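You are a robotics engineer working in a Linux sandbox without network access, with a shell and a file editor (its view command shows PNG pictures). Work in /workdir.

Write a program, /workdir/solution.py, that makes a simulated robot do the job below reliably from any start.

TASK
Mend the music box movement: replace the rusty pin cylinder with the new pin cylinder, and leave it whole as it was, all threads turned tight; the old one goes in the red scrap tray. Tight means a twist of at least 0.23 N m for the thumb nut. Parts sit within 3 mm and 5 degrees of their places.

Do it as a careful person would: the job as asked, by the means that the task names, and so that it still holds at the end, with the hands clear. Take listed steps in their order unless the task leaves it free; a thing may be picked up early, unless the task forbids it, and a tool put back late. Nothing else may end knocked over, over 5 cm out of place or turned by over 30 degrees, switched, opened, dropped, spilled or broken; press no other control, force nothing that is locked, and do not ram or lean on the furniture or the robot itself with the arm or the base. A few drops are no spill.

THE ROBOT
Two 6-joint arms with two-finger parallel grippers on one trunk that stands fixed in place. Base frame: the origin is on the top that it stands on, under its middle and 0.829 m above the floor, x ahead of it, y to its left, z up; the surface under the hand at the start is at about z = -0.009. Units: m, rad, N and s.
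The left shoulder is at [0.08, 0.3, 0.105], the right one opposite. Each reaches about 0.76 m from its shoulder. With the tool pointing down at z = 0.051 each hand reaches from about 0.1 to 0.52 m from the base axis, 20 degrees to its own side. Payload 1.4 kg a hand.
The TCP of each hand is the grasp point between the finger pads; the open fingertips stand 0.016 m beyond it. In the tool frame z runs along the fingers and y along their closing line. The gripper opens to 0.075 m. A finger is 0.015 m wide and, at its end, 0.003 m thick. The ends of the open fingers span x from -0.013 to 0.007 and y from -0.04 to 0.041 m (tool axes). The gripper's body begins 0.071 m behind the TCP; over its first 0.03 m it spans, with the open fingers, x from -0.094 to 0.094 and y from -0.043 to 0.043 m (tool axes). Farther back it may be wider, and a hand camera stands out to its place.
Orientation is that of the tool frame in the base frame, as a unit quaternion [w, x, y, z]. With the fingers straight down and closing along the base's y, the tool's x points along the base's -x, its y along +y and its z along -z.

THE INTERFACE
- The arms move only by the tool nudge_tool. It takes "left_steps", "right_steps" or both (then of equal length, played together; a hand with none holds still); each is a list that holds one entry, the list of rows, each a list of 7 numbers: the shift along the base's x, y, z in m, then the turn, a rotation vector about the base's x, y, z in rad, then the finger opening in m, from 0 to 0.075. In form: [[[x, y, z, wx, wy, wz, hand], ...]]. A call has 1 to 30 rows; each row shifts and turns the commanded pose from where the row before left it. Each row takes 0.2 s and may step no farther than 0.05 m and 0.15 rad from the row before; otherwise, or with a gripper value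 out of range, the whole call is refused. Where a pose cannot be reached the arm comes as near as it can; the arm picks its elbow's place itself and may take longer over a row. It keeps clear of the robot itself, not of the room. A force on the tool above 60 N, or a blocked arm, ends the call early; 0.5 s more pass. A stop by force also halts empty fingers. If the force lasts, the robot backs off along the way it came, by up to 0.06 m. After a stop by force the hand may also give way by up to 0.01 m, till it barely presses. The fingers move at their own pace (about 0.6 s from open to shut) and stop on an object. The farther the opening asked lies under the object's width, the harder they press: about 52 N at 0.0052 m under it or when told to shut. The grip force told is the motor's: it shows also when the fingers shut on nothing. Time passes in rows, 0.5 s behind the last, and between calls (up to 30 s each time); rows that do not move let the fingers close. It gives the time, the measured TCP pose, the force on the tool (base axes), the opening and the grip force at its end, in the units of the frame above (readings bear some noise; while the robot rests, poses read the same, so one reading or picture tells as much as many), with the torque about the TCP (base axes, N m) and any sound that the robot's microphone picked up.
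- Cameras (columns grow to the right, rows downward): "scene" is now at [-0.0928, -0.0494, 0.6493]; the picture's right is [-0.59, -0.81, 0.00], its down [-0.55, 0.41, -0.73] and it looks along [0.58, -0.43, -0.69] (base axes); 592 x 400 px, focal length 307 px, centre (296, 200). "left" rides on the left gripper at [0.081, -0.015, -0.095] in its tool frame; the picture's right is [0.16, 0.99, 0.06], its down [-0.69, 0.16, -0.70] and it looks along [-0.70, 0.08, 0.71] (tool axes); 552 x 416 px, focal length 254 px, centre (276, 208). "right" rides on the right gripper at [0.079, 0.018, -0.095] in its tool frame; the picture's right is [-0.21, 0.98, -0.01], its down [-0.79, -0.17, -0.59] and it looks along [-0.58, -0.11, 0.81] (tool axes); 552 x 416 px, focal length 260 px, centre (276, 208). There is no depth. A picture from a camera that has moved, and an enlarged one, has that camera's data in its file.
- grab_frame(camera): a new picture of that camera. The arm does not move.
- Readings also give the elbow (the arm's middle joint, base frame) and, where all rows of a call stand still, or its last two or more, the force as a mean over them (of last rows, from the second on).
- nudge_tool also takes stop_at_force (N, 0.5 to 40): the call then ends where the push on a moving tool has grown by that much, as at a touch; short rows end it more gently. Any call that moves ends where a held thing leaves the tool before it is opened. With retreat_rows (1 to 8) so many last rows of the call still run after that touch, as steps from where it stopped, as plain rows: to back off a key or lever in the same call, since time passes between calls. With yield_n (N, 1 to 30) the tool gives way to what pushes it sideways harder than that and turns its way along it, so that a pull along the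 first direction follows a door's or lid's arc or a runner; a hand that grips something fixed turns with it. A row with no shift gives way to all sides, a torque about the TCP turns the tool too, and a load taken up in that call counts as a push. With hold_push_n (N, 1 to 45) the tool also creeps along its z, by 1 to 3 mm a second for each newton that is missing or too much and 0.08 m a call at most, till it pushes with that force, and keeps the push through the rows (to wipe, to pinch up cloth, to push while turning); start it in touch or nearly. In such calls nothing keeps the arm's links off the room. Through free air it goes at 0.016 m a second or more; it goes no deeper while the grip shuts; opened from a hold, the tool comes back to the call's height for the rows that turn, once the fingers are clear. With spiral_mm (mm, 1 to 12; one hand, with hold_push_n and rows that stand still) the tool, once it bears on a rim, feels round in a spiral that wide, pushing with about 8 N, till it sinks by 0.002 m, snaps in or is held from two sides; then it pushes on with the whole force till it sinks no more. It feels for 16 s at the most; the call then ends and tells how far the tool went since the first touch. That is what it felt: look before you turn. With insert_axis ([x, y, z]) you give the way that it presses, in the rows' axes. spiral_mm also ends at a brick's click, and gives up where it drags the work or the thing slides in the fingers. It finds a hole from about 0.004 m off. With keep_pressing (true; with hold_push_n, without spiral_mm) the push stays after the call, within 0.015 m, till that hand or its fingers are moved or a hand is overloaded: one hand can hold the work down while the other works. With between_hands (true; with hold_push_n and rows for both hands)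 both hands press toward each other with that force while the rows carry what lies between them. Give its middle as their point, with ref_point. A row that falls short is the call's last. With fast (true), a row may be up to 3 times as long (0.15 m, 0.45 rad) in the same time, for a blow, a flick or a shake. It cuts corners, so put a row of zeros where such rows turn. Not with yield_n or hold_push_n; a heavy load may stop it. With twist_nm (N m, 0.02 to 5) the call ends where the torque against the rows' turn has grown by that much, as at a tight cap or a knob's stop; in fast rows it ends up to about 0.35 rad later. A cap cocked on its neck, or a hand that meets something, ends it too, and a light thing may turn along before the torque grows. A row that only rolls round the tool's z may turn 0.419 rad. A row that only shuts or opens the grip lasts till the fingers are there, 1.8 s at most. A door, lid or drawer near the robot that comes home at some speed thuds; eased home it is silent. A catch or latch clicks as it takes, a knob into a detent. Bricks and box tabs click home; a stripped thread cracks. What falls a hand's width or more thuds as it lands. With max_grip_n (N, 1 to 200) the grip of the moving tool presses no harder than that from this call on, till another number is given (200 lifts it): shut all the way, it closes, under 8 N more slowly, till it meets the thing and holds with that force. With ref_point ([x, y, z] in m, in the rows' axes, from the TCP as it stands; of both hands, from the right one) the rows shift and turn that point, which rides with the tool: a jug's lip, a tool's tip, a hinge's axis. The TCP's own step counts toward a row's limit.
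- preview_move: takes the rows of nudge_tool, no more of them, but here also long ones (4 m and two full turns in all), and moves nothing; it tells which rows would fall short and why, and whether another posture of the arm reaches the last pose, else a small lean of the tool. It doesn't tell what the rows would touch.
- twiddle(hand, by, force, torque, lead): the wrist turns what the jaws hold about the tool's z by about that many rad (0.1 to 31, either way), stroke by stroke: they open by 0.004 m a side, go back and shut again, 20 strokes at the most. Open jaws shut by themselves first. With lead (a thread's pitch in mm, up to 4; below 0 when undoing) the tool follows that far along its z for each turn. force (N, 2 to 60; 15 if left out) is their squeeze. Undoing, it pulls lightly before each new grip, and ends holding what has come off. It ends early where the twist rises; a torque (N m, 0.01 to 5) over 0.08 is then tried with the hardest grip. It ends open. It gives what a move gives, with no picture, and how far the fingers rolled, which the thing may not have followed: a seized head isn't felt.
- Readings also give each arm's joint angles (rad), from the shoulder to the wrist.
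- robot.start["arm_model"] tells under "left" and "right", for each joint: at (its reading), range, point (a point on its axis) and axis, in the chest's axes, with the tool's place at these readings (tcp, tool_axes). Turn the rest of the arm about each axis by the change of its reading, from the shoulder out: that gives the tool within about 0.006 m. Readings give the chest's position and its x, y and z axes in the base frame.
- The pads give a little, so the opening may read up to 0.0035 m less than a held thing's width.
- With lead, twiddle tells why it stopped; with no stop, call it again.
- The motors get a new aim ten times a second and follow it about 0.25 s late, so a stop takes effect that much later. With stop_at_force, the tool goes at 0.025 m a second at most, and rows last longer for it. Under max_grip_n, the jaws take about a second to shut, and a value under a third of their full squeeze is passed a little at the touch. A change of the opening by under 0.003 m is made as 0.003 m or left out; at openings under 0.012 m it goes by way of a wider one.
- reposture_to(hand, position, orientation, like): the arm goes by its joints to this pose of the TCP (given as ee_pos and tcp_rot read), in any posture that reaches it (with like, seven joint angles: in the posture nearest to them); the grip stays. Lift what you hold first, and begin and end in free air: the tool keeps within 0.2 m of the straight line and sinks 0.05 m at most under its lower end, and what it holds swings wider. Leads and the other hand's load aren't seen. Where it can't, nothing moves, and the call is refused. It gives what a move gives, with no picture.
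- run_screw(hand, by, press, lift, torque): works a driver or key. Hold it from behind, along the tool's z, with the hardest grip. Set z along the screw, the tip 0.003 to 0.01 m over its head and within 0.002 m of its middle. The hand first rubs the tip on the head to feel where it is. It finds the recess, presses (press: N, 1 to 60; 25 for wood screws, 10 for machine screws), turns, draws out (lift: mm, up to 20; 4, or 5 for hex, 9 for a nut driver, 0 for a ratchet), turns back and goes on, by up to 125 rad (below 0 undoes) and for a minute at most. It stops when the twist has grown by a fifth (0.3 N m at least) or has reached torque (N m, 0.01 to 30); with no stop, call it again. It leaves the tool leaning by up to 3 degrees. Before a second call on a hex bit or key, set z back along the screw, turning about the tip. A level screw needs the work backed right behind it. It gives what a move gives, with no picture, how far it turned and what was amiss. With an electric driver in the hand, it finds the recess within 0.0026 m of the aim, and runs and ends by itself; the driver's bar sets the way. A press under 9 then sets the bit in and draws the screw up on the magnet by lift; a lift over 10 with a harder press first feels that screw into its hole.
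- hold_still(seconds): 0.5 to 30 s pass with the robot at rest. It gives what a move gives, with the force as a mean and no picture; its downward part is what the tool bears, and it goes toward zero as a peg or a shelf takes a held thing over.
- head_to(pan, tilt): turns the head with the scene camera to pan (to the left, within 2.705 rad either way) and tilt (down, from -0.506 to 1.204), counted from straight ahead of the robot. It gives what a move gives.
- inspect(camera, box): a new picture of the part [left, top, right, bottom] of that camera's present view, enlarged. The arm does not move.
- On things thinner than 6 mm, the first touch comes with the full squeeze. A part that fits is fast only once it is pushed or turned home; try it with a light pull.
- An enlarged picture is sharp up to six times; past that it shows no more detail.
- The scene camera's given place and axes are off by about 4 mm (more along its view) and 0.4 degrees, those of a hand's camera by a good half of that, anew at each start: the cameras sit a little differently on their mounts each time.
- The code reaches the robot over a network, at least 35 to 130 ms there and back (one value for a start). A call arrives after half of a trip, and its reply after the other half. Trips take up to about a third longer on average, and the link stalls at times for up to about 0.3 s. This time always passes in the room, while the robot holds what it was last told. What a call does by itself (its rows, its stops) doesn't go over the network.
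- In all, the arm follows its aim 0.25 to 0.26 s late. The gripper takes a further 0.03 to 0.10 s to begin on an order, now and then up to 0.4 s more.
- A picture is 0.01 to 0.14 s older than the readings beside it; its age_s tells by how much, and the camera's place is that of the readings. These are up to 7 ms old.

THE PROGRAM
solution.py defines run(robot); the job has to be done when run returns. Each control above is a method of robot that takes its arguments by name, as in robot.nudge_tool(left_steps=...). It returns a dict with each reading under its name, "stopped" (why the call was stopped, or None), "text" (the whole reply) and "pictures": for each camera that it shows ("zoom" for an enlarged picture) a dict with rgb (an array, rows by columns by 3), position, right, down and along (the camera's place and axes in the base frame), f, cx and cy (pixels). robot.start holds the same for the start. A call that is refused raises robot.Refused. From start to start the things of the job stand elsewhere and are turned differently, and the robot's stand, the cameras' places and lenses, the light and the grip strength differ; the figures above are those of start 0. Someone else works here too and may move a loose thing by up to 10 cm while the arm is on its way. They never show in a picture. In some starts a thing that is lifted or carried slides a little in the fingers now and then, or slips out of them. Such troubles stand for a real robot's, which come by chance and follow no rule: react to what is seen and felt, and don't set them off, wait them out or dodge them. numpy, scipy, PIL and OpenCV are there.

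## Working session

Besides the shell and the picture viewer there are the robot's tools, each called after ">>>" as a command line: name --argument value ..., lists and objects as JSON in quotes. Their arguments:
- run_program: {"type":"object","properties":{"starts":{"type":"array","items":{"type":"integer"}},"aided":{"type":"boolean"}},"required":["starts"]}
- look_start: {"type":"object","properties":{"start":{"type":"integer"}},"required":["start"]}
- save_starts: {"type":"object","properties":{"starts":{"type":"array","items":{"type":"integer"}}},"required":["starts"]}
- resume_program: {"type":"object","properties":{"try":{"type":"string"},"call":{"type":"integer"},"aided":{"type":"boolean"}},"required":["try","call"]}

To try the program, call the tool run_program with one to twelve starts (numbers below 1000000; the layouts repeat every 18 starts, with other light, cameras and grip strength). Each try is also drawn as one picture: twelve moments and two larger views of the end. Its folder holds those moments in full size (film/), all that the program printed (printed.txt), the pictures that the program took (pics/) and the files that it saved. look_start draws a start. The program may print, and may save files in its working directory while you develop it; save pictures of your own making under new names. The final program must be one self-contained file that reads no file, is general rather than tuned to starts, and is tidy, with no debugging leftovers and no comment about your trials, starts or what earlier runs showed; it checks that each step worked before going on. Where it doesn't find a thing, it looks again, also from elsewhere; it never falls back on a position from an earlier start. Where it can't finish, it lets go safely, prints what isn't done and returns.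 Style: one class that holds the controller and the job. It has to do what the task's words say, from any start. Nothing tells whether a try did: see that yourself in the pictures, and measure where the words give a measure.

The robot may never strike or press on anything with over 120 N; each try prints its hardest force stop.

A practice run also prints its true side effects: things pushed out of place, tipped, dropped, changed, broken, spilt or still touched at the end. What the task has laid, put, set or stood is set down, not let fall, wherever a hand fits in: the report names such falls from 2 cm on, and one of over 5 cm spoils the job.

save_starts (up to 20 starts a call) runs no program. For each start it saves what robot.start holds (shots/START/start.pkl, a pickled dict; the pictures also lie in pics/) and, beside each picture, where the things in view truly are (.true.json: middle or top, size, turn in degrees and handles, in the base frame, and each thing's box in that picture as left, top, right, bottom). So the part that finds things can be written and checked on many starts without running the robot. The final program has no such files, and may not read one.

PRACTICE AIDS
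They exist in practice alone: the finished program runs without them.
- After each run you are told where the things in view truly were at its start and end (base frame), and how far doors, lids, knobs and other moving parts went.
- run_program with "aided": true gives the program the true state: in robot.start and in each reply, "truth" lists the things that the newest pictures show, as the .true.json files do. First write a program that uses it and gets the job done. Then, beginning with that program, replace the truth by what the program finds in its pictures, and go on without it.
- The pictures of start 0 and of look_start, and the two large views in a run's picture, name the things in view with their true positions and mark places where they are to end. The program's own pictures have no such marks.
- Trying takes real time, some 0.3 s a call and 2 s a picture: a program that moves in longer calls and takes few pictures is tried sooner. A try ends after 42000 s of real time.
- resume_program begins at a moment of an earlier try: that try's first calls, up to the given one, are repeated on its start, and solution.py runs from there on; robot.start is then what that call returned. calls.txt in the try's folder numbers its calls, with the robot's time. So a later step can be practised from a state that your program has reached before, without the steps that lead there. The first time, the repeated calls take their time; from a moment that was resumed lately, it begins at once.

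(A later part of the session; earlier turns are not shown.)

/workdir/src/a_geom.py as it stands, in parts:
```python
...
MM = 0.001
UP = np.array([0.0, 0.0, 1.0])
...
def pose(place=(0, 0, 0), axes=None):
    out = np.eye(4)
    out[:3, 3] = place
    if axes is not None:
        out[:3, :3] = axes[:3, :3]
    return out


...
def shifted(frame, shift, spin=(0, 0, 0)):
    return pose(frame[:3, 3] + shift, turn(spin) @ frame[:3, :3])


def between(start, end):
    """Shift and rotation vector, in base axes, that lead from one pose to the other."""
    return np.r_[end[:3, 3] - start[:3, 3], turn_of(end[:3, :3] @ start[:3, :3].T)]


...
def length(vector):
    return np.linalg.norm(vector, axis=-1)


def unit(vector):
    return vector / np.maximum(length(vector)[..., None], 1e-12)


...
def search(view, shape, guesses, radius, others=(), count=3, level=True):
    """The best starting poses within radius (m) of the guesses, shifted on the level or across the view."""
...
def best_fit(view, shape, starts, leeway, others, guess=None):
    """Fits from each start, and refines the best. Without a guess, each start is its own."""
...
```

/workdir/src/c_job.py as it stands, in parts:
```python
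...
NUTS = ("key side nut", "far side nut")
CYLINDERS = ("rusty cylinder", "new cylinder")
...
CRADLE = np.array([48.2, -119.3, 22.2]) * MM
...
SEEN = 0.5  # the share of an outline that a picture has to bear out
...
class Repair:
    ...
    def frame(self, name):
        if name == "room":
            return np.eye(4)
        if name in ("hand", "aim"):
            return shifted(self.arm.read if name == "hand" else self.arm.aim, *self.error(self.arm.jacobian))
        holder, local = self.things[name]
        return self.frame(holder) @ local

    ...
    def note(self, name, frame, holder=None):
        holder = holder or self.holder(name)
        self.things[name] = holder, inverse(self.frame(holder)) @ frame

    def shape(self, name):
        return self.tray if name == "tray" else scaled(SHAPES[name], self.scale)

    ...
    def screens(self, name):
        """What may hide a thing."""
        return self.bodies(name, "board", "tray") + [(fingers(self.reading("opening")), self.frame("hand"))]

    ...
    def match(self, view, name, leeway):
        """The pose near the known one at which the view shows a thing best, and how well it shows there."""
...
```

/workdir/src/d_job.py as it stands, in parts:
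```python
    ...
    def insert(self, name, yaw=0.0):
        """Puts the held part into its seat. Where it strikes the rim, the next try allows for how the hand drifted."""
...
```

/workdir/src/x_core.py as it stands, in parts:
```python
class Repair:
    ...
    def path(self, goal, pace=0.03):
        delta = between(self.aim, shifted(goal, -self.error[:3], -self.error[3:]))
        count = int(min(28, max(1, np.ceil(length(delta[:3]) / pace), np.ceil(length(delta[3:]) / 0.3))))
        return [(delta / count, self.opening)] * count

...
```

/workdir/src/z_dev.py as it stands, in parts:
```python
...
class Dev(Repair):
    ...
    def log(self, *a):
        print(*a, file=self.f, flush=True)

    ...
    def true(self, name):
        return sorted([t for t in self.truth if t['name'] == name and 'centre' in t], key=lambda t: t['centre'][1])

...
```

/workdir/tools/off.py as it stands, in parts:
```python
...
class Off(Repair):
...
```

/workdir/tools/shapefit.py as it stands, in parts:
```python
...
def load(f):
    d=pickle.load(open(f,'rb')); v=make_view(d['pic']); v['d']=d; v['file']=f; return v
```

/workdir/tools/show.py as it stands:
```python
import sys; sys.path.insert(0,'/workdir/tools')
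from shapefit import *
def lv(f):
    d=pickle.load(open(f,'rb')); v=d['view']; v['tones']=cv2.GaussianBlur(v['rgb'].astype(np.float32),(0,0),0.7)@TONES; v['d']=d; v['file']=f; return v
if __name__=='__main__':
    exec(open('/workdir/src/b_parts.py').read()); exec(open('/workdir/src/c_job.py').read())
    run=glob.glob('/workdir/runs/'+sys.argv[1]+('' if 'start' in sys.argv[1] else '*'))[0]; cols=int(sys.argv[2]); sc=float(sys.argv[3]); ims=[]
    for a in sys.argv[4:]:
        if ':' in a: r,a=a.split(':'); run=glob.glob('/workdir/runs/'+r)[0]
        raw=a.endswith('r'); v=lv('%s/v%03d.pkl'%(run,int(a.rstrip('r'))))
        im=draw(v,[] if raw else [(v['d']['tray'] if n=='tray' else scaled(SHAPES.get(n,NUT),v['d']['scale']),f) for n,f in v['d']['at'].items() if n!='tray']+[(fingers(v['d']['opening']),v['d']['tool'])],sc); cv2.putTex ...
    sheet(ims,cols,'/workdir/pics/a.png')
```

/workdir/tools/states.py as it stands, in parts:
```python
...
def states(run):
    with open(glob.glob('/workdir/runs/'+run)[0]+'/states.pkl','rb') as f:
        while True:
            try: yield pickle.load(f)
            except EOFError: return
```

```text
truly, parts that move: roller heater lid turns from 0 (shut) to 95 (open) degrees: -0 at the start, -0 to -0 on the way, -0 at the end; roller heater switch turns from 0 (shut) to 50 (open) degrees: -0 at the start, -0 to -0 on the way, -0 at the end; nail lamp button slides from 0 (shut) to 3 (open) mm: -0 at the start, -0 to -0 on the way, -0 at the end; cleaner start button slides from 0 (shut) to 3 (open) mm: -0 at the start, -0 to -0 on the way, -0 at the end; hair dryer switch turns from 0 (shut) to 50 (open) degrees: -0 at the start, -0 to -0 on the way, -0 at the end; wax heat dial turns from 0 (shut) to 140 (open) degrees: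 0 at the start, 0 to 0 on the way, 0 at the end; curling wand switch turns from 0 (shut) to 50 (open) degrees: -0 at the start, -0 to -0 on the way, -0 at the end
The new cylinder is in, the keeper is on, both nuts are tight and the rusty cylinder is in the tray.

start 65: the program ran to its end; ended at 902 s after 503 calls; force stops 0; side effects: none; picture: runs/044_start65/film.png
truly, at the start (base frame, m): new pin cylinder middle [0.389, -0.275, 0.014], turned -176.0 degrees; bearing keeper middle [0.381, -0.091, 0.057], turned -95.0 degrees; thumb nut middle [0.378, -0.029, 0.059], turned 129.0 degrees; thumb nut middle [0.366, -0.151, 0.058], turned -95.0 degrees; rusty pin cylinder middle [0.372, -0.09, 0.044], turned -95.0 degrees; red scrap tray top [0.277, -0.292, 0.007], turned -91.0 degrees; hair dryer switch middle [0.368, 0.333, 0.043], turned to -0.0 degrees (shut 0.0, open 50.0); hair dryer middle [0.35, 0.3, 0.031], turned -91.0 degrees; hot roller middle [0.376, 0.39, 0.025], turned 89.0 degrees; roller heater lid middle [0.539, 0.283, 0.097], turned to -0.0 degrees (shut 0.0, open 95.0); roller heater switch middle [0.468, 0.209, 0.023], turned to -0.0 degrees (shut 0.0, open 50.0); red scrap tray middle [0.277, -0.292, 0.011], turned -91.0 degrees; roller heater middle [0.54, 0.283, 0.03], turned -91.0 degrees; nail lamp button middle [0.554, -0.207, 0.104], slid to -0.0 (shut 0.0, open 0.003); repair board middle [0.324, -0.18, 0.012], turned -91.0 degrees; curling wand cord middle [0.547, -0.379, 0.044]
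truly, at the end (base frame, m): new pin cylinder middle [0.37, -0.092, 0.044], turned -97.0 degrees; bearing keeper middle [0.379, -0.094, 0.057], turned -97.0 degrees; thumb nut middle [0.378, -0.031, 0.058], turned 171.0 degrees; thumb nut middle [0.362, -0.153, 0.058], turned -85.0 degrees; rusty pin cylinder middle [0.277, -0.296, 0.019], turned -91.0 degrees; red scrap tray top [0.276, -0.292, 0.007], turned -91.0 degrees; hair dryer switch middle [0.368, 0.333, 0.043], turned to -0.0 degrees (shut 0.0, open 50.0); hair dryer middle [0.35, 0.3, 0.031], turned -91.0 degrees; hot roller middle [0.376, 0.39, 0.025], turned 89.0 degrees; roller heater lid middle [0.539, 0.283, 0.097], turned to -0.0 degrees (shut 0.0, open 95.0); red scrap tray middle [0.276, -0.292, 0.011], turned -91.0 degrees; roller heater switch middle [0.468, 0.209, 0.023], turned to -0.0 degrees (shut 0.0, open 50.0); roller heater middle [0.54, 0.283, 0.03], turned -91.0 degrees; repair board middle [0.323, -0.18, 0.012], turned -91.0 degrees; curling wand switch middle [0.281, -0.459, 0.04], turned to -0.0 degrees (shut 0.0, open 50.0); cleaner start button middle [0.451, 0.479, 0.02], slid to -0.0 (shut 0.0, open 0.003)
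truly, parts that move: hair dryer switch turns from 0 (shut) to 50 (open) degrees: -0 at the start, -0 to -0 on the way, -0 at the end; roller heater lid turns from 0 (shut) to 95 (open) degrees: -0 at the start, -0 to -0 on the way, -0 at the end; roller heater switch turns from 0 (shut) to 50 (open) degrees: -0 at the start, -0 to -0 on the way, -0 at the end; nail lamp button slides from 0 (shut) to 3 (open) mm: -0 at the start, -0 to -0 on the way, -0 at the end; wax heat dial turns from 0 (shut) to 140 (open) degrees: 0 at the start, 0 to 0 on the way, 0 at the end; cleaner start button slides from 0 (shut) to 3 (open) mm: -0 at the start, -0 to -0 on the way, -0 at the end; curling wand switch turns from 0 (shut) to 50 (open) degrees: -0 at the start, -0 to -0 on the way, -0 at the end
Trying again: the new cylinder is not where it was.
Trying again: the far side nut is not where it was.
The new cylinder is in, the keeper is on, both nuts are tight and the rusty cylinder is in the tray.

start 66: the program ran to its end; ended at 919 s after 518 calls; force stops 0; side effects: none; picture: runs/044_start66/film.png
truly, at the start (base frame, m): new pin cylinder middle [0.343, -0.371, 0.029], turned -95.0 degrees; bearing keeper middle [0.375, -0.146, 0.063], turned -99.0 degrees; thumb nut middle [0.376, -0.082, 0.064], turned -99.0 degrees; thumb nut middle [0.357, -0.207, 0.065], turned -14.0 degrees; rusty pin cylinder middle [0.366, -0.145, 0.049], turned -99.0 degrees; red scrap tray top [0.247, -0.359, 0.009], turned -95.0 degrees; hair dryer switch middle [0.389, 0.261, 0.045], turned to -0.0 degrees (shut 0.0, open 50.0); hot roller middle [0.402, 0.317, 0.028], turned 85.0 degrees; hair dryer middle [0.369, 0.23, 0.034], turned -95.0 degrees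; nail lamp button middle [0.533, -0.292, 0.107], slid to -0.0 (shut 0.0, open 0.003); repair board middle [0.306, -0.246, 0.015], turned -95.0 degrees; nail lamp middle [0.518, -0.235, 0.05], turned -95.0 degrees; roller heater lid middle [0.556, 0.198, 0.099], turned to -0.0 degrees (shut 0.0, open 95.0); music box movement middle [0.361, -0.144, 0.037], turned -99.0 degrees; red scrap tray middle [0.247, -0.359, 0.013], turned -95.0 degrees; roller heater switch middle [0.48, 0.129, 0.026], turned to -0.0 degrees (shut 0.0, open 50.0)
truly, at the end (base frame, m): new pin cylinder middle [0.365, -0.147, 0.049], turned -100.0 degrees; bearing keeper middle [0.374, -0.148, 0.063], turned -99.0 degrees; thumb nut middle [0.375, -0.084, 0.064], turned -106.0 degrees; thumb nut middle [0.354, -0.209, 0.064], turned 14.0 degrees; rusty pin cylinder middle [0.248, -0.36, 0.022], turned 85.0 degrees; red scrap tray top [0.246, -0.36, 0.009], turned -95.0 degrees; hair dryer switch middle [0.389, 0.261, 0.045], turned to -0.0 degrees (shut 0.0, open 50.0); hot roller middle [0.402, 0.317, 0.028], turned 85.0 degrees; hair dryer middle [0.369, 0.23, 0.034], turned -95.0 degrees; repair board middle [0.305, -0.247, 0.015], turned -95.0 degrees; red scrap tray middle [0.246, -0.36, 0.013], turned -95.0 degrees; roller heater lid middle [0.556, 0.198, 0.099], turned to -0.0 degrees (shut 0.0, open 95.0); music box movement middle [0.359, -0.145, 0.037], turned -100.0 degrees; roller heater switch middle [0.48, 0.129, 0.026], turned to -0.0 degrees (shut 0.0, open 50.0); roller heater middle [0.557, 0.198, 0.033], turned -95.0 degrees; nail lamp button middle [0.533, -0.292, 0.107], slid to -0.0 (shut 0.0, open 0.003)
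truly, parts that move: hair dryer switch turns from 0 (shut) to 50 (open) degrees: -0 at the start, -0 to -0 on the way, -0 at the end; nail lamp button slides from 0 (shut) to 3 (open) mm: -0 at the start, -0 to -0 on the way, -0 at the end; roller heater lid turns from 0 (shut) to 95 (open) degrees: -0 at the start, -0 to -0 on the way, -0 at the end; roller heater switch turns from 0 (shut) to 50 (open) degrees: -0 at the start, -0 to -0 on the way, -0 at the end; wax heat dial turns from 0 (shut) to 140 (open) degrees: 0 at the start, 0 to 0 on the way, 0 at the end; ultrasonic cleaner lid turns from 0 (shut) to 100 (open) degrees: -0 at the start, -0 to -0 on the way, -0 at the end; curling wand switch turns from 0 (shut) to 50 (open) degrees: -0 at the start, -0 to -0 on the way, -0 at the end
The new cylinder is in, the keeper is on, both nuts are tight and the rusty cylinder is in the tray.

start 67: the program ran to its end; ended at 898 s after 492 calls; force stops 0; side effects: none; picture: runs/044_start67/film.png
truly, at the start (base frame, m): new pin cylinder middle [0.299, -0.428, 0.024], turned -97.0 degrees; bearing keeper middle [0.326, -0.235, 0.056], turned -97.0 degrees; thumb nut middle [0.325, -0.173, 0.057], turned -97.0 degrees; thumb nut middle [0.31, -0.294, 0.058], turned 51.0 degrees; rusty pin cylinder middle [0.317, -0.234, 0.043], turned -97.0 degrees; hair dryer switch middle [0.371, 0.197, 0.042], turned to -0.0 degrees (shut 0.0, open 50.0); hot roller middle [0.386, 0.253, 0.024], turned 83.0 degrees; nail lamp button middle [0.493, -0.361, 0.103], slid to -0.0 (shut 0.0, open 0.003); hair dryer middle [0.35, 0.167, 0.03], turned -97.0 degrees; nail lamp middle [0.48, -0.304, 0.047], turned -97.0 degrees; music box movement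 middle [0.312, -0.233, 0.032], turned -97.0 degrees; roller heater lid middle [0.535, 0.127, 0.096], turned to -0.0 degrees (shut 0.0, open 95.0); cleaner start button middle [0.471, 0.332, 0.019], slid to -0.0 (shut 0.0, open 0.003); repair board middle [0.268, -0.307, 0.011], turned -97.0 degrees; roller heater switch middle [0.457, 0.062, 0.022], turned to -0.0 degrees (shut 0.0, open 50.0); roller heater middle [0.536, 0.127, 0.029], turned -97.0 degrees
truly, at the end (base frame, m): new pin cylinder middle [0.319, -0.235, 0.043], turned -98.0 degrees; bearing keeper middle [0.327, -0.236, 0.056], turned -98.0 degrees; thumb nut middle [0.328, -0.175, 0.057], turned -118.0 degrees; thumb nut middle [0.311, -0.296, 0.057], turned 68.0 degrees; rusty pin cylinder middle [0.209, -0.412, 0.017], turned 83.0 degrees; hair dryer switch middle [0.371, 0.197, 0.042], turned to -0.0 degrees (shut 0.0, open 50.0); hot roller middle [0.386, 0.253, 0.024], turned 83.0 degrees; hair dryer middle [0.35, 0.167, 0.03], turned -97.0 degrees; music box movement middle [0.314, -0.234, 0.032], turned -98.0 degrees; repair board middle [0.268, -0.307, 0.011], turned -98.0 degrees; roller heater lid middle [0.535, 0.127, 0.096], turned to -0.0 degrees (shut 0.0, open 95.0); nail lamp button middle [0.493, -0.361, 0.103], slid to -0.0 (shut 0.0, open 0.003); cleaner start button middle [0.471, 0.332, 0.019], slid to -0.0 (shut 0.0, open 0.003); nail lamp middle [0.48, -0.304, 0.047], turned -97.0 degrees; roller heater switch middle [0.457, 0.062, 0.022], turned to -0.0 degrees (shut 0.0, open 50.0); roller heater middle [0.536, 0.127, 0.029], turned -97.0 degrees
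truly, parts that move: hair dryer switch turns from 0 (shut) to 50 (open) degrees: -0 at the start, -0 to -0 on the way, -0 at the end; nail lamp button slides from 0 (shut) to 3 (open) mm: -0 at the start, -0 to -0 on the way, -0 at the end; roller heater lid turns from 0 (shut) to 95 (open) degrees: -0 at the start, -0 to -0 on the way, -0 at the end; cleaner start button slides from 0 (shut) to 3 (open) mm: -0 at the start, -0 to -0 on the way, -0 at the end; roller heater switch turns from 0 (shut) to 50 (open) degrees: -0 at the start, -0 to -0 on the way, -0 at the end; wax heat dial turns from 0 (shut) to 140 (open) degrees: 0 at the start, 0 to 0 on the way, 0 at the end; ultrasonic cleaner lid turns from 0 (shut) to 100 (open) degrees: -0 at the start, -0 to -0 on the way, -0 at the end; curling wand switch turns from 0 (shut) to 50 (open) degrees: -0 at the start, -0 to -0 on the way, -0 at the end
The new cylinder is in, the keeper is on, both nuts are tight and the rusty cylinder is in the tray.

start 68: the program ran to its end; ended at 922 s after 483 calls; force stops 0; side effects: none; picture: runs/044_start68/film.png
truly, at the start (base frame, m): new pin cylinder middle [0.392, -0.378, 0.032], turned -86.0 degrees; bearing keeper middle [0.388, -0.157, 0.067], turned -88.0 degrees; thumb nut middle [0.377, -0.092, 0.068], turned -175.0 degrees; thumb nut middle [0.381, -0.223, 0.068], turned -88.0 degrees; rusty pin cylinder middle [0.379, -0.157, 0.052], turned -88.0 degrees; red scrap tray top [0.292, -0.381, 0.012], turned -86.0 degrees; hair dryer switch middle [0.34, 0.257, 0.047], turned to -0.0 degrees (shut 0.0, open 50.0); hot roller middle [0.344, 0.315, 0.03], turned 94.0 degrees; repair board middle [0.334, -0.257, 0.018],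 turned -86.0 degrees; roller heater lid middle [0.514, 0.22, 0.101], turned to -0.0 degrees (shut 0.0, open 95.0); hair dryer middle [0.325, 0.223, 0.036], turned -86.0 degrees; cleaner start button middle [0.412, 0.409, 0.025], slid to -0.0 (shut 0.0, open 0.003); roller heater middle [0.515, 0.22, 0.035], turned -86.0 degrees; nail lamp button middle [0.565, -0.268, 0.109], slid to -0.0 (shut 0.0, open 0.003); music box movement middle [0.374, -0.157, 0.04], turned -88.0 degrees; red scrap tray middle [0.292, -0.381, 0.016], turned -86.0 degrees
truly, at the end (base frame, m): new pin cylinder middle [0.378, -0.158, 0.052], turned -89.0 degrees; bearing keeper middle [0.388, -0.158, 0.067], turned -89.0 degrees; thumb nut middle [0.377, -0.092, 0.068], turned -155.0 degrees; thumb nut middle [0.379, -0.223, 0.068], turned -36.0 degrees; rusty pin cylinder middle [0.295, -0.378, 0.025], turned 94.0 degrees; red scrap tray top [0.292, -0.381, 0.012], turned -86.0 degrees; hair dryer switch middle [0.34, 0.257, 0.047], turned to -0.0 degrees (shut 0.0, open 50.0); hot roller middle [0.344, 0.315, 0.03], turned 94.0 degrees; roller heater lid middle [0.514, 0.22, 0.101], turned to -0.0 degrees (shut 0.0, open 95.0); hair dryer middle [0.325, 0.223, 0.036], turned -86.0 degrees; cleaner start button middle [0.412, 0.409, 0.025], slid to -0.0 (shut 0.0, open 0.003); repair board middle [0.334, -0.257, 0.018], turned -86.0 degrees; red scrap tray middle [0.292, -0.381, 0.016], turned -86.0 degrees; roller heater middle [0.515, 0.22, 0.035], turned -86.0 degrees; hair dryer cord middle [0.554, 0.369, 0.055]; roller heater switch middle [0.449, 0.141, 0.028], turned to -0.0 degrees (shut 0.0, open 50.0)
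truly, parts that move: hair dryer switch turns from 0 (shut) to 50 (open) degrees: -0 at the start, -0 to -0 on the way, -0 at the end; roller heater lid turns from 0 (shut) to 95 (open) degrees: -0 at the start, -0 to -0 on the way, -0 at the end; cleaner start button slides from 0 (shut) to 3 (open) mm: -0 at the start, -0 to -0 on the way, -0 at the end; nail lamp button slides from 0 (shut) to 3 (open) mm: -0 at the start, -0 to -0 on the way, -0 at the end; wax heat dial turns from 0 (shut) to 140 (open) degrees: 0 at the start, 0 to 0 on the way, 0 at the end; roller heater switch turns from 0 (shut) to 50 (open) degrees: -0 at the start, -0 to -0 on the way, -0 at the end; curling wand switch turns from 0 (shut) to 50 (open) degrees: -0 at the start, -0 to -0 on the way, -0 at the end
The new cylinder is in, the keeper is on, both nuts are tight and the rusty cylinder is in the tray.

start 69: the program ran to its end; ended at 966 s after 529 calls; force stops 0; side effects: none; picture: runs/044_start69/film.png
truly, at the start (base frame, m): new pin cylinder middle [0.41, -0.32, 0.031], turned -79.0 degrees; bearing keeper middle [0.365, -0.144, 0.065], turned -76.0 degrees; thumb nut middle [0.341, -0.084, 0.068], turned 107.0 degrees; thumb nut middle [0.371, -0.209, 0.066], turned -76.0 degrees; rusty pin cylinder middle [0.356, -0.146, 0.051], turned -76.0 degrees; red scrap tray top [0.314, -0.336, 0.012], turned -79.0 degrees; roller heater lid middle [0.451, 0.287, 0.101], turned to -0.0 degrees (shut 0.0, open 95.0); roller heater middle [0.452, 0.288, 0.035], turned -79.0 degrees; roller heater switch middle [0.398, 0.2, 0.028], turned to -0.0 degrees (shut 0.0, open 50.0); red scrap tray middle [0.314, -0.336, 0.016], turned -79.0 degrees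; repair board middle [0.338, -0.21, 0.017], turned -79.0 degrees; hair dryer cord middle [0.47, 0.44, 0.055]; music box movement middle [0.351, -0.147, 0.04], turned -76.0 degrees; hair dryer middle [0.263, 0.265, 0.036], turned -79.0 degrees; cleaner start button middle [0.324, 0.461, 0.025], slid to -0.0 (shut 0.0, open 0.003); curling wand switch middle [0.355, -0.492, 0.044], turned to -0.0 degrees (shut 0.0, open 50.0)
truly, at the end (base frame, m): new pin cylinder middle [0.354, -0.151, 0.051], turned -78.0 degrees; bearing keeper middle [0.363, -0.151, 0.065], turned -78.0 degrees; thumb nut middle [0.34, -0.089, 0.066], turned 74.0 degrees; thumb nut middle [0.368, -0.215, 0.066], turned -102.0 degrees; rusty pin cylinder middle [0.317, -0.338, 0.024], turned 101.0 degrees; red scrap tray top [0.313, -0.338, 0.012], turned -79.0 degrees; roller heater lid middle [0.451, 0.287, 0.101], turned to -0.0 degrees (shut 0.0, open 95.0); roller heater middle [0.452, 0.288, 0.035], turned -79.0 degrees; red scrap tray middle [0.313, -0.338, 0.016], turned -79.0 degrees; roller heater switch middle [0.398, 0.2, 0.028], turned to -0.0 degrees (shut 0.0, open 50.0); repair board middle [0.337, -0.212, 0.017], turned -79.0 degrees; hot roller middle [0.269, 0.358, 0.03], turned 101.0 degrees; hair dryer cord middle [0.47, 0.44, 0.055]; music box movement middle [0.349, -0.153, 0.04], turned -78.0 degrees; hair dryer middle [0.263, 0.265, 0.036], turned -79.0 degrees; cleaner start button middle [0.324, 0.461, 0.025], slid to -0.0 (shut 0.0, open 0.003)
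truly, parts that move: roller heater lid turns from 0 (shut) to 95 (open) degrees: -0 at the start, -0 to -0 on the way, -0 at the end; roller heater switch turns from 0 (shut) to 50 (open) degrees: -0 at the start, -0 to -0 on the way, -0 at the end; cleaner start button slides from 0 (shut) to 3 (open) mm: -0 at the start, -0 to -0 on the way, -0 at the end; curling wand switch turns from 0 (shut) to 50 (open) degrees: -0 at the start, -0 to -0 on the way, -0 at the end; nail lamp button slides from 0 (shut) to 3 (open) mm: -0 at the start, -0 to -0 on the way, -0 at the end; wax heat dial turns from 0 (shut) to 140 (open) degrees: 0 at the start, 0 to 0 on the way, 0 at the end
Trying again: the key side nut is not where it was.
The new cylinder is in, the keeper is on, both nuts are tight and the rusty cylinder is in the tray.
```

```bash
cd /workdir && cp -r src src_bak044 && cat > tools/tw.py <<'E'
import re,sys,glob,numpy as np
for d in sorted(glob.glob('runs/%s*'%sys.argv[1])):
    out=[]
    for l in open(d+'/log.txt'):
        if l.startswith('TWISTS'):
            v=eval(re.search(r'\[.*\]',l).group()); out.append('%s:%.2f%s'%(l.split()[1],np.convolve(v,[.5,.5]).max(),'s'*('slid' in l)))
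        elif l.startswith('===== 7'): out.append('|')
        elif l.startswith('LOOSEN'): out.append('L%.2f'%min(eval(l[7:])))
    print(d[-7:],' '.join(out).replace('0.','.'))
E
python3 tools/tw.py 044; for s in 60 62 63 65 69; do echo == $s; ./lg 044_start$s | awk 'match($0,/^ ?#[0-9]+/){n=substr($0,RSTART,RLENGTH)} /^[A-Za-z]*Error|^sighting|ends \[|^tray/{print n,$0}' | cut -c1-110 | awk '/Error/{c=5} c-->0'; done
```

```text
start57 26:.40 26:.35s 18:.41s 10:.28 10:.45 | 26:.18s 18:.41 18:.45 18:.46 L-.34
start58 26:.38 26:.35s 18:.51 18:.49 | 26:.29 26:.35s 18:.49 18:.53 L-.31
start60 26:.33s 18:.44 18:.34s 10:.38 10:.43 | 26:.17s 18:.38 18:.36 10:.45 10:.35 L-.33
start61 26:.39 26:.53 26:.52 | 26:.46 26:.54 L-.64
start62 26:.28s 18:.47 18:.46 | 26:.45 26:.50 L-.62
start63 26:.39 26:.46 26:.52 | 26:.43 26:.46 26:.56 L-.57
start64 26:.52 26:.48 | 26:.43 26:.48 26:.50 L-.49
start65 26:.44 26:.46 26:.51 | 26:.40 26:.51 26:.51 L-.58
start66 26:.32 26:.42 26:.45 26:.48 | 26:.27s 18:.39 18:.44 18:.47 18:.44 L-.43
start67 26:.42 26:.50 26:.50 | 26:.45 26:.59 L-.51
start68 26:.42 26:.48 26:.65 | 26:.43 26:.51 26:.49 L-.62
start69 26:.33 26:.47s 18:.53 | 26:.40 26:.42 26:.33s 18:.49 18:.48 L-.56
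== 60
#195 LookupError: this grip does not serve at the scrap tray
#228 #228 ends [0.7 0.55] [300.2 -366.2 25.8] tilt 1 own 0.68
== 62
 #234 LookupError: the keeper slipped out of the fingers
#238 sighting [286.3 -132.1 4.6] tilt 0 0.73
#240 #240 ends [0.77 0.49] [286.2 -132.9 4.2] tilt 0 own 0.77
#274 LookupError: the far side nut is not where it was
#278 sighting [253.5 -56.4 16.8] tilt 0 0.84
#280 #280 ends [0.83 0.5] [253.9 -56.2 17.6] tilt 0 own 0.83
== 63
#196 LookupError: the new cylinder is not where it was
#200 sighting [382.6 -374.4 16] tilt 0 0.66
#202 #202 ends [0.56 0.51] [382 -378.7 18.3] tilt 1 own 0.54
#205 #205 ends [0.55 0.45] [382.3 -378.8 18.1] tilt 1 own 0.59
== 65
#206 LookupError: the new cylinder is not where it was
#210 sighting [384.5 -277.4 17] tilt 0 0.64
#212 #212 ends [0.6 0.38] [384.3 -275.1 12.7] tilt 1 own 0.60
#215 #215 ends [0.6 0.36] [384.5 -275.4 12.6] tilt 1 own 0.60
#272 LookupError: the far side nut is not where it was
#276 sighting [339 -212 15.6] tilt 0 0.89
#278 #278 ends [0.85 0.51] [338.8 -212.2 13.8] tilt 0 own 0.85
== 69
#382 LookupError: the key side nut is not where it was
#386 sighting [260.4 -131.4 17.1] tilt 0 0.86
#388 #388 ends [0.83 0.5] [262.2 -132.7 17.2] tilt 0 own 0.83
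```

```bash
cd /workdir && cat > tools/tr.py <<'E'
import pickle,sys,numpy as np
# tr.py run key from to : changes of truth
run,key,a,b=sys.argv[1],sys.argv[2],int(sys.argv[3]),int(sys.argv[4])
f=open('/workdir/runs/%s/states.pkl'%run,'rb'); last=None; out=[]
try:
    while True:
        n,st=pickle.load(f)
        if a<=n<=b:
            T=sorted([t for t in st['truth'] if key in t['name'] and 'centre' in t],key=lambda t:t['centre'][1])
            s=['%d,%d,%d y%d t%s'%(*np.round(np.array(t['centre'])*1000),t['yaw'],t['tilt']) for t in T]
            if s!=last: out.append('#%d '%n+' & '.join(x for x in s if x not in (last or [])))
            last=s
except EOFError: pass
print(run,key,'; '.join(out))
E
for s in 57:556 58:485 60:543; do r=${s%:*}; n=${s#*:}; python3 tools/tr.py 044_start$r nut $((n-14)) $n; grep LOOSEN runs/044_start$r/log.txt; done; python3 tools/tr.py 044_start63 "new pin" 0 208; python3 tools/tr.py 044_start62 nut 200 280;  python3 tools/tr.py 044_start65 nut 180 278; python3 tools/tr.py 044_start69 nut 375 388; ./lgs 044_start63 193 212 130 | grep -v "^ #"; ./lgs 044_start62 226 236 150
```

```text
044_start57 nut #542 374,-152,66 y116 t0 & 368,-23,66 y-123 t0; #548 368,-23,66 y-122 t0; #551 368,-23,66 y-121 t0
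LOOSEN [-0.09, -0.27, -0.34, -0.34, -0.33, -0.32, -0.23, -0.2, -0.22, -0.19]
044_start58 nut #471 366,-174,59 y-3 t0 & 349,-50,59 y-131 t0; #473 366,-175,59 y-3 t0; #477 349,-50,59 y-130 t0; #479 349,-51,59 y-130 t0; #481 349,-51,59 y-129 t0
LOOSEN [-0.14, -0.22, -0.24, -0.22, -0.17, -0.15, -0.19, -0.26, -0.26, -0.31]
044_start60 nut #529 338,-238,57 y-111 t0 & 358,-118,57 y81 t0; #535 358,-118,57 y82 t0; #536 338,-238,57 y-110 t0; #537 358,-118,57 y83 t0; #541 358,-118,57 y84 t0; #542 357,-118,57 y84 t0
LOOSEN [-0.11, -0.23, -0.25, -0.33, -0.3, -0.29, -0.27, -0.23, -0.23, -0.21]
044_start63 new pin #0 381,-374,26 y-86 t0; #99 381,-375,26 y-86 t0
044_start62 nut #200 263,-126,10 y-27 t0 & 280,-28,10 y79 t0; #273 250,-57,10 y80 t0
044_start65 nut #180 277,-177,9 y35 t0 & 257,-73,9 y-168 t0; #271 344,-210,9 y40 t0
044_start69 nut #375 341,-87,66 y76 t0 & 239,-56,14 y-126 t0; #376 341,-87,66 y75 t0; #377 341,-87,66 y74 t0; #378 341,-87,66 y71 t0; #379 341,-87,66 y70 t0; #381 246,-76,14 y-126 t0; #382 260,-120,14 y-126 t0; #383 263,-130,14 y-126 t0
#193 tray 8 [array([283.6 -384.6 4.5 76.2 137.3])]
#194 rusty cy [1.4 1.5 0.1] [0.1 0 0.4] S0.72 hand [-2.6 2.4 95.8]
TRUE new p [381 -375 26] y-86 t0; beari [263 -182 13] y-86 t0; thumb [282 -292 9] y4 t0; thumb [329 -294 9] y81 t0; rusty [289 -38
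===== 4 put_in new cylinder after call 194
#196 new cyli [-0.2 -8.4 -10.2] [-0.2 0 0.5] S0.45* hand [-2.9 -6.8 99.9]
LookupError: the new cylinder is not where it was
#198 movement [0.9 -0.5 0] [0 -0.1 -0.2] S0.75 hand [-21 -9 113]
#200 tray 0 []
new cyli [1.9 -6.8 -1.6] [0.2 0 -4.1] S0.57* hand [1.7 -4.7 100.7]
new cyli [-1.2 -1.4 -0.4] [0 0.1 -0.5] S0.35* hand [-198.9 -91.6 108.6]
new cyli [-10.1 -2.4 1.2] [0.1 0 -0.9] S0.36* hand [36 -189 106.2]
new cyli [0 -3 0.6] [0 0.2 0.4] S0.31* hand [-192.1 -3.3 107.2]
new cyli [-2.4 -5.5 0] [-0.2 0 -1.2] S0.61* hand [4.9 -6.3 90.9]
new cyli [1.9 -9.3 -0.7] [0.1 0 -3.8] S0.60* hand [1.2 -7.1 99.8]
new cyli [-0.8 -0.5 -0.3] [0 0 0.5] S0.36* hand [-199.1 -90.6 108.5]
new cyli [-10.8 -2.2 0.8] [0.3 0 -2.9] S0.41* hand [36.8 -188.9 106.5]
new cyli [-0.2 -1.9 0.4] [0 -0.1 -1] S0.20 hand [-191.7 -2.2 107.3]
new cyli [-1.5 -1.9 -0.2] S0.49* hand [4.8 -2.6 91.1]
sighting [382.6 -374.4 16] tilt 0 0.66
#202 ends [0.56 0.51] [382 -378.7 18.3] tilt 1 own 0.54
#204 new cyli [1.7 -1.2 -3.3] [0 0 0.2] S0.54* hand [-0.4 -1.9 102.3]
#205 ends [0.55 0.45] [382.3 -378.8 18.1] tilt 1 own 0.59
#207 new cyli [-3.7 6 7.7] [0.7 0.1 0.6] S0.60* hand [-7.9 3.7 37.8]
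#210 new cyli [-0.4 -1 0.7] [0 0 -0.2] S0.64 hand [-0.2 -0.3 9.8]
 #226 r=[-0.2 -0.2 30] [0 0 0] n3 op37 -> [381.1 -87.1 86.1] [0.6 -2.5 108.1] F [-2 0 -2] Mz 0.02 op 36.8 0 
#227 movement [-0.3 -0.5 0.6] [-0.2 0 0.1] S0.74 hand [-0.2 -1.8 76]
new cyli [0 -0.2 -0.4] [-0.4 -0.1 -0.1] S0.75 hand [0.2 -0.5 32.3]
SITS [-0.2 0.6 -1.3] [0.9 0.2 -0.3]
TRUE new p [379 -100 47] y-76 t0; beari [288 -130 14] y-77 t0; thumb [280 -28 10] y79 t0; thumb [263 -126 10] y-27 t0; rusty [331 -298 21] y105 t4;
===== 5 put_in keeper after call 227
 #228 r=[-80.4 -31.3 -31.4] [4.3 -0.4 -90.6] n9 op25 -> [299.7 -115.4 67.1] [0.7 -4.5 17.9] F [-1 0 2] Mz 0.02 op 24.9 0 
#229 keeper [0.5 -1.1 -1.4] [-0.2 -0.1 -0.2] S0.82 hand [20.7 -3.9 61]
 #230 r=[0.6 -1.2 -9.5] [0 0 -0.2] n12 op25 -> [302.5 -119.6 53.4] [0 -4.5 17.4] F [-1 -1 0] Mz 0.01 op 24.9 0 
 #231 r=[-0.3 0.3 -23] [0.1 0.1 -0.1] n12 op25 -> [301.2 -119.1 28.5] [0 -4.1 17.3] F [-2 -1 0] Mz 0.04 op 24.9 0 
#232 keeper [-0.6 0.4 0.1] [0 0 0.1] S0.78 hand [21.2 0.9 23.1]
 #233 g40 r=[0 0 0] [0 0 0] n1 op0 -> [300.8 -119 28.6] [0 -3.9 17.2] F [-2 -1 0] Mz 0.05 op 10.4 32 
 #234 r=[-0.2 -0.1 23.1] [0 0 0] n14 op0 -> [302 -119.9 49.2] [-0.3 -4 17.1] F [1 2 0] Mz 0.01 op 0.0 22  14 the held thing left the tool; RESET 
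LookupError: the keeper slipped out of the fingers
 #235 r=[58.6 23.6 69.9] [-0.9 -0.3 20.1] n7 op70 -> [358 -98.9 119.8] [0.2 -4.7 36.6] F [-5 -4 -3] Mz -0.05 op 70.2 0 
#236 movement [-0.3 0.4 -0.5] [-0.3 0.1 0.1] S0.76 hand [-22 -4.8 113.2]
```

```bash
cd /workdir && python3 tools/show.py 044_start63 2 1 196r 196 205 207 && cat tools/off.py | head -40; for s in 57 58 60 61 62 63 64 65 66 67 68 69; do echo $s $(./lg 044_start$s | grep -A12 "===== 4" | grep -E "new cyli \[|ends" | sed -E 's/#[0-9]+ //; s/new cyli //; s/ hand.*//; s/\] \[[^]]*\] S/] S/; s/\] \[.*own/] own/' | head -3); done
```

```text
import sys,glob,pickle,json,time; sys.path.insert(0,'/workdir/tools')
from show import *
exec(''.join(open('/workdir/src/%s.py'%n).read() for n in ('b_parts','c_job','d_job')))
np.set_printoptions(precision=1,suppress=True,linewidth=200)
class Off(Repair):
    quiet=False; blocked=[]
    def __init__(self,run,n):
        run=glob.glob('/workdir/runs/'+run)[0]; self.v=lv('%s/v%03d.pkl'%(run,n))
        with open(run+'/states.pkl','rb') as f:
            while True:
                k,st=pickle.load(f)
                if k==n: break
        self.__dict__.update(st); self.reply={self.arm.side+'_opening':self.v['d']['opening'],'chest position':[0,0,.105]}
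    def log(self,*a):
        if not self.quiet: print(*a)
    def look(self,*a,**k): return self.v
    def true(self,key): return [t for t in self.truth if key in t['name'] and 'centre' in t]
    def hover(self,f): pass
57 [-4.1 0.7 -1.9] S0.69 ends [0.68 0.59] own 0.74 [-0.7 3.6 -0.1] S0.68
58 [-0.7 -1.9 -2.2] S0.65 ends [0.65 0.48] own 0.67 [0.3 1.1 0.2] S0.65
60 [-3.2 -1.7 0] S0.71 ends [0.7 0.55] own 0.68 [1.1 0.2 -1.1] S0.65
61 [-3.9 -3.6 -0.3] S0.66 ends [0.67 0.54] own 0.71 [-1.2 1.7 -0.5] S0.66
62 [-0.3 -0.9 -1.9] S0.68 ends [0.68 0.54] own 0.69 [-0.2 1.3 0.1] S0.61*
63 [-0.2 -8.4 -10.2] S0.45*
64 [-3.8 -1.8 -0.1] S0.66 ends [0.66 0.56] own 0.72 [0.5 2 -0.1] S0.62*
65 [0.9 -4.2 -2.1] S0.22
66 [1.1 -0.8 -0.2] S0.68 ends [0.65 0.53] own 0.68 [-0.8 0.2 -1] S0.64
67 [-2.2 -3.4 1.2] S0.65 ends [0.66 0.5] own 0.69 [1.5 0.2 -1.2] S0.69
68 [-1.8 -2.5 -1.1] S0.59* ends [0.57 0.36] own 0.57 [0.2 0.5 -0.2] S0.55*
69 [-2.4 -3.3 0.1] S0.66 ends [0.67 0.51] own 0.71 [-1.5 -4.3 -0.6] S0.67
```

View /workdir/pics/a.png

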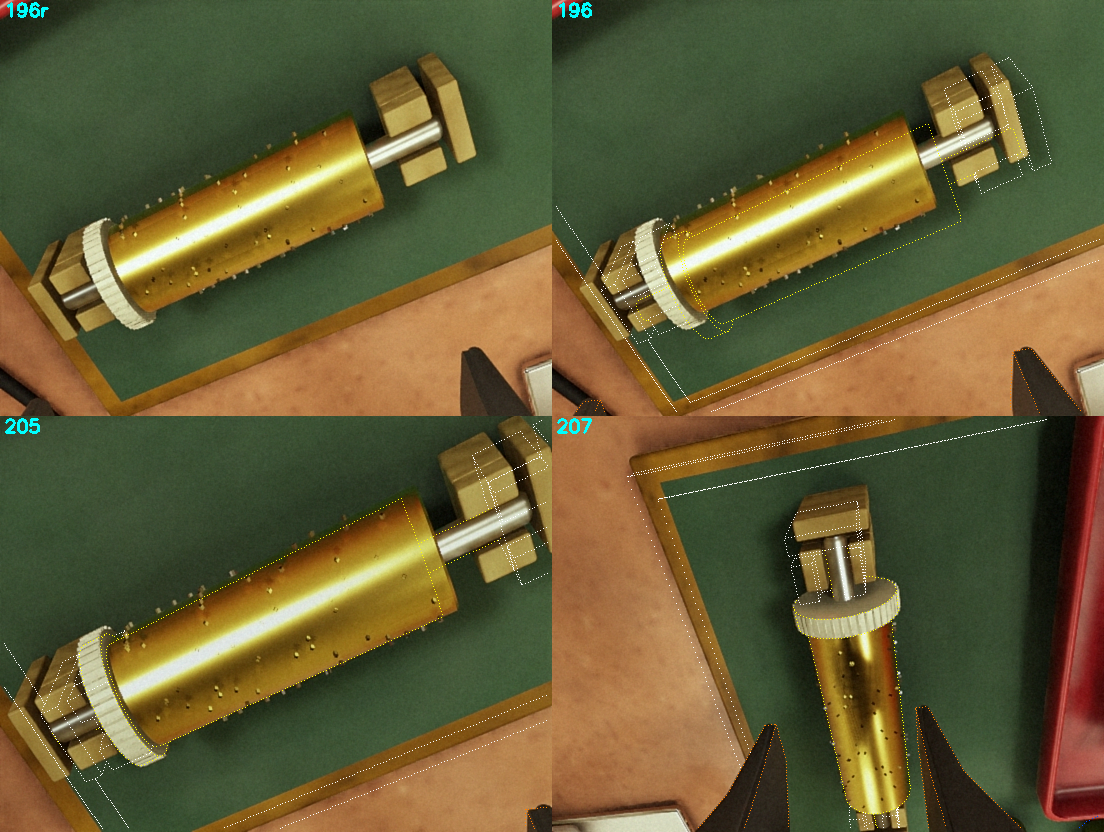

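```bash
cd /workdir && cat > /tmp/t.py <<'E'
import sys; sys.path.insert(0,'/workdir/tools')
from off import *
for run,n in (('044_start63',196),('044_start63',205)):
    j=Off(run,n-1 if 0 else n); name='new cylinder'; v=j.v; shape=j.shape(name); known=j.frame('board')@pose(CRADLE*j.scale); j.note(name,known); others=j.screens(name)
    ray=unit(known[:3,3]-v['camera'][:3,3]); print(j.scale, v['f'])
    for d in range(-12,22,4):
        g=[shifted(known,d*MM*ray,s*UP) for s in np.linspace(-.05,.05,7)]
        st=search(v,shape,g,.012,others,3,False)
        r=[]
        for lean in (.02,.1):
            f,s=best_fit(v,shape,st,[.004,.004,.01,lean,lean,.05],others); b=between(known,f); r+= [b[:3]*1000,np.degrees(b[3:]),'%.2f'%s]
        print(d,*r)
E
python3 /tmp/t.py
```

```text
1.0050943948005888 758.8
-12 [-7.6 -0.6 10.4] [0.6 0.1 0.9] 0.39 [-7.9 -0.6 11.1] [4.3 0.2 2.5] 0.42
-8 [-2.8 -5.  -0.3] [-0.7 -0.1  0.2] 0.65 [-2.8 -5.  -0.4] [-1.  -0.1  0.1] 0.65
-4 [-2.8 -5.  -0.3] [-0.7 -0.   0.2] 0.65 [-2.8 -5.  -0.4] [-0.9 -0.1  0.1] 0.65
0 [-2.8 -5.  -0.4] [-0.7 -0.   0.2] 0.65 [-2.8 -5.  -0.3] [-1.2  3.5  0.1] 0.64
4 [-2.2 -5.1 -0.6] [-0.5 -0.  -1.3] 0.47 [-2.1 -5.1 -0.6] [-0.7  0.3 -1.2] 0.44
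8 [  2.9  -9.9 -12.8] [0.1 0.  0.7] 0.51 [  2.6  -9.5 -12.1] [-0.7  1.6  0.5] 0.51
12 [  2.9  -9.9 -12.9] [0.1 0.  0.7] 0.51 [  2.4  -9.5 -11.9] [-0.1 -1.7  0.5] 0.52
16 [  2.6  -4.6 -13.2] [0.1 0.  0.7] 0.57 [  2.5  -4.6 -13.1] [0.  0.1 0.7] 0.58
20 [  3.  -10.1 -13.2] [0.1 0.  0.7] 0.51 [  3.  -10.1 -13.2] [0.6 0.  0.8] 0.51
1.0050943948005888 946.5
-12 [-7.3 -2.1 11. ] [0.7 0.  0.5] 0.41 [-7.5 -1.9 11.9] [ 1.9 -1.2  0.9] 0.42
-8 [-2.9 -5.9  0.9] [-0.4 -0.  -0. ] 0.63 [-3.7 -5.2  3.2] [-0.4  1.6  0. ] 0.58
-4 [-2.8 -5.9  0.9] [-0.4 -0.  -0. ] 0.63 [-2.7 -6.   0.6] [-1.1  0.3 -0.3] 0.64
0 [-2.6 -6.2  0.2] [-0.   0.   0.1] 0.64 [-2.4 -6.3 -0.2] [-0.6 -1.2 -0.1] 0.64
4 [-2.6 -6.2  0.2] [-0.   0.   0.1] 0.64 [-2.5 -6.3 -0.1] [-0.5 -1.1 -0.1] 0.64
8 [ 0.8 -9.  -7.5] [-0.5 -0.  -0.2] 0.55 [ 0.7 -8.9 -7.4] [-1.6 -0.7 -0.6] 0.55
12 [ 0.8 -9.  -7.6] [-0.5 -0.  -0.2] 0.54 [ 0.8 -9.  -7.5] [-1.5 -0.6 -0.5] 0.55
16 [ 0.9 -9.1 -7.7] [-0.4 -0.  -0.1] 0.54 [ 0.8 -9.  -7.5] [-1.5 -0.5 -0.5] 0.55
20 [ 0.9 -9.1 -7.7] [-0.4 -0.  -0.1] 0.54 [ 0.8 -9.  -7.6] [-1.5 -0.5 -0.5] 0.55
```

```bash
cd /workdir && nproc && cat > tools/matchtest.py <<'E'
import sys,re; sys.path.insert(0,'/workdir/tools')
from off import *
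from multiprocessing import Pool
def match2(self, view, name, leeway, per=1, thr=.12):
    shape, known = self.shape(name), self.frame(name)
    ray = unit(known[:3, 3] - view["camera"][:3, 3])
    found, support = known, 0.0
    for share in (1, 0.4, 0.25):
        spins = np.linspace(-1, 1, 5 + 2 * int(share * leeway[5] / 0.08)) if leeway[5] > 0.04 else [0]
        self.note(name, found)
        others, starts = self.screens(name), [found]
        for depth in (-2, -1, 0, 1, 2):
            guesses = [shifted(found, share * depth * leeway[2] * ray, share * spin * leeway[5] * UP) for spin in spins]
            starts += search(view, shape, guesses, 3 * share * leeway[0], others, per, False)
        found, support = max((found, support), best_fit(view, shape, starts, leeway, others, known), key=second)
        if not 0.3 < support < SEEN + thr: break
    self.note(name, known)
    return found, support
def job(a):
    run,n,name=a; rng=np.random.default_rng(n); j=Off(run,n); j.quiet=True; cv2.setNumThreads(1)
    base=j.v['d']['at'][name]; lee=[.004,.004,.003,.02,.02,.001 if name in NUTS else .05]; out=[]
    for k in range(2):
        g=shifted(base,rng.normal(size=3)*[.004,.004,.0025],rng.normal(size=3)*[.01,.01,.025]); r=[]
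        for m in (Repair.match,match2,lambda *a:match2(*a,per=2)):
            j.note(name,g); t=time.process_time(); f,s=m(j,j.v,name,lee); r.append((s,length(f[:3,3]-base[:3,3])*1000,time.process_time()-t))
        out.append(r)
    return name,out
if __name__=='__main__':
    cases=[]; rng=np.random.default_rng(0)
    for d in sorted(glob.glob('/workdir/runs/044*')):
        n=0; per={}
        for l in open(d+'/log.txt'):
            m=re.match(r'#(\d+) (?:#(\d+) )?',l)
            if m: n=int(m.group(2) or m.group(1)); l=l[m.end():]
            for name in (*CYLINDERS,'keeper',NUTS[0]):
                m=re.match(name[:8]+r' \[.*S(0\.\d+)',l)
                if m and float(m.group(1))>.58: per.setdefault(name,[]).append(n)
        for name,ns in per.items(): cases+=[(d.split('/')[-1],int(n),name) for n in (ns[:4] if name==CYLINDERS[1] else rng.choice(ns,2))]
    R={}
    with Pool() as p:
        for name,out in p.map(job,cases): R.setdefault(name,[]).extend(out)
    for name,r in R.items():
        r=np.array(r); print(name,len(r),'miss>2mm',(r[:,:,1]>2).sum(0),'accepted wrong',((r[:,:,1]>2)&(r[:,:,0]>.5)).sum(0),'S',np.round(r[:,:,0].mean(0),3).tolist(),'t',np.round(r[:,:,2].mean(0),2).tolist())
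E
OMP_NUM_THREADS=1 OPENBLAS_NUM_THREADS=1 python3 tools/matchtest.py
```

```text
2
key side nut 48 miss>2mm [0 0 0] accepted wrong [0 0 0] S [0.773, 0.773, 0.773] t [0.11, 0.13, 0.21]
keeper 48 miss>2mm [0 0 0] accepted wrong [0 0 0] S [0.778, 0.777, 0.777] t [0.23, 0.26, 0.36]
rusty cylinder 48 miss>2mm [0 0 0] accepted wrong [0 0 0] S [0.743, 0.743, 0.743] t [0.19, 0.21, 0.29]
new cylinder 96 miss>2mm [5 5 5] accepted wrong [5 5 5] S [0.655, 0.656, 0.656] t [0.25, 0.27, 0.37]
```

```bash
cd /workdir && cat > /tmp/t.py <<'E'
import sys; sys.path.insert(0,'/workdir/tools')
from matchtest import *
name='new cylinder'; rng=np.random.default_rng(1)
for run,n,t in (('044_start63',196,(-2.8,-5,-.3)),('044_start63',204,(-2.6,-6.2,.2)),('044_start68',None,None)):
    if n is None:
        n=int(re.search(r'#(\d+) new cyli',open('runs/%s/log.txt'%run).read()).group(1))
    j=Off(run,n); j.quiet=True; known=j.frame('board')@pose(CRADLE*j.scale); true=shifted(known,np.array(t)*MM) if t else j.v['d']['at'][name]; R=[]
    for k in range(20):
        g=shifted(known,rng.normal(size=3)*[.003,.003,.002]*(k>0)); r=[]
        for m in (Repair.match,match2,lambda *a:match2(*a,per=2)):
            j.note(name,g); f,s=m(j,j.v,name,[.004,.004,.003,.02,.02,.05]); r.append(length(f[:3,3]-true[:3,3])>.002)
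        R.append(r)
    print(run,n,R[0],np.sum(R,0))
E
python3 /tmp/t.py
```

```text
044_start63 196 [np.False_, np.False_, np.False_] [2 1 1]
044_start63 204 [np.True_, np.False_, np.False_] [5 1 0]
044_start68 206 [np.False_, np.False_, np.False_] [0 1 0]
```

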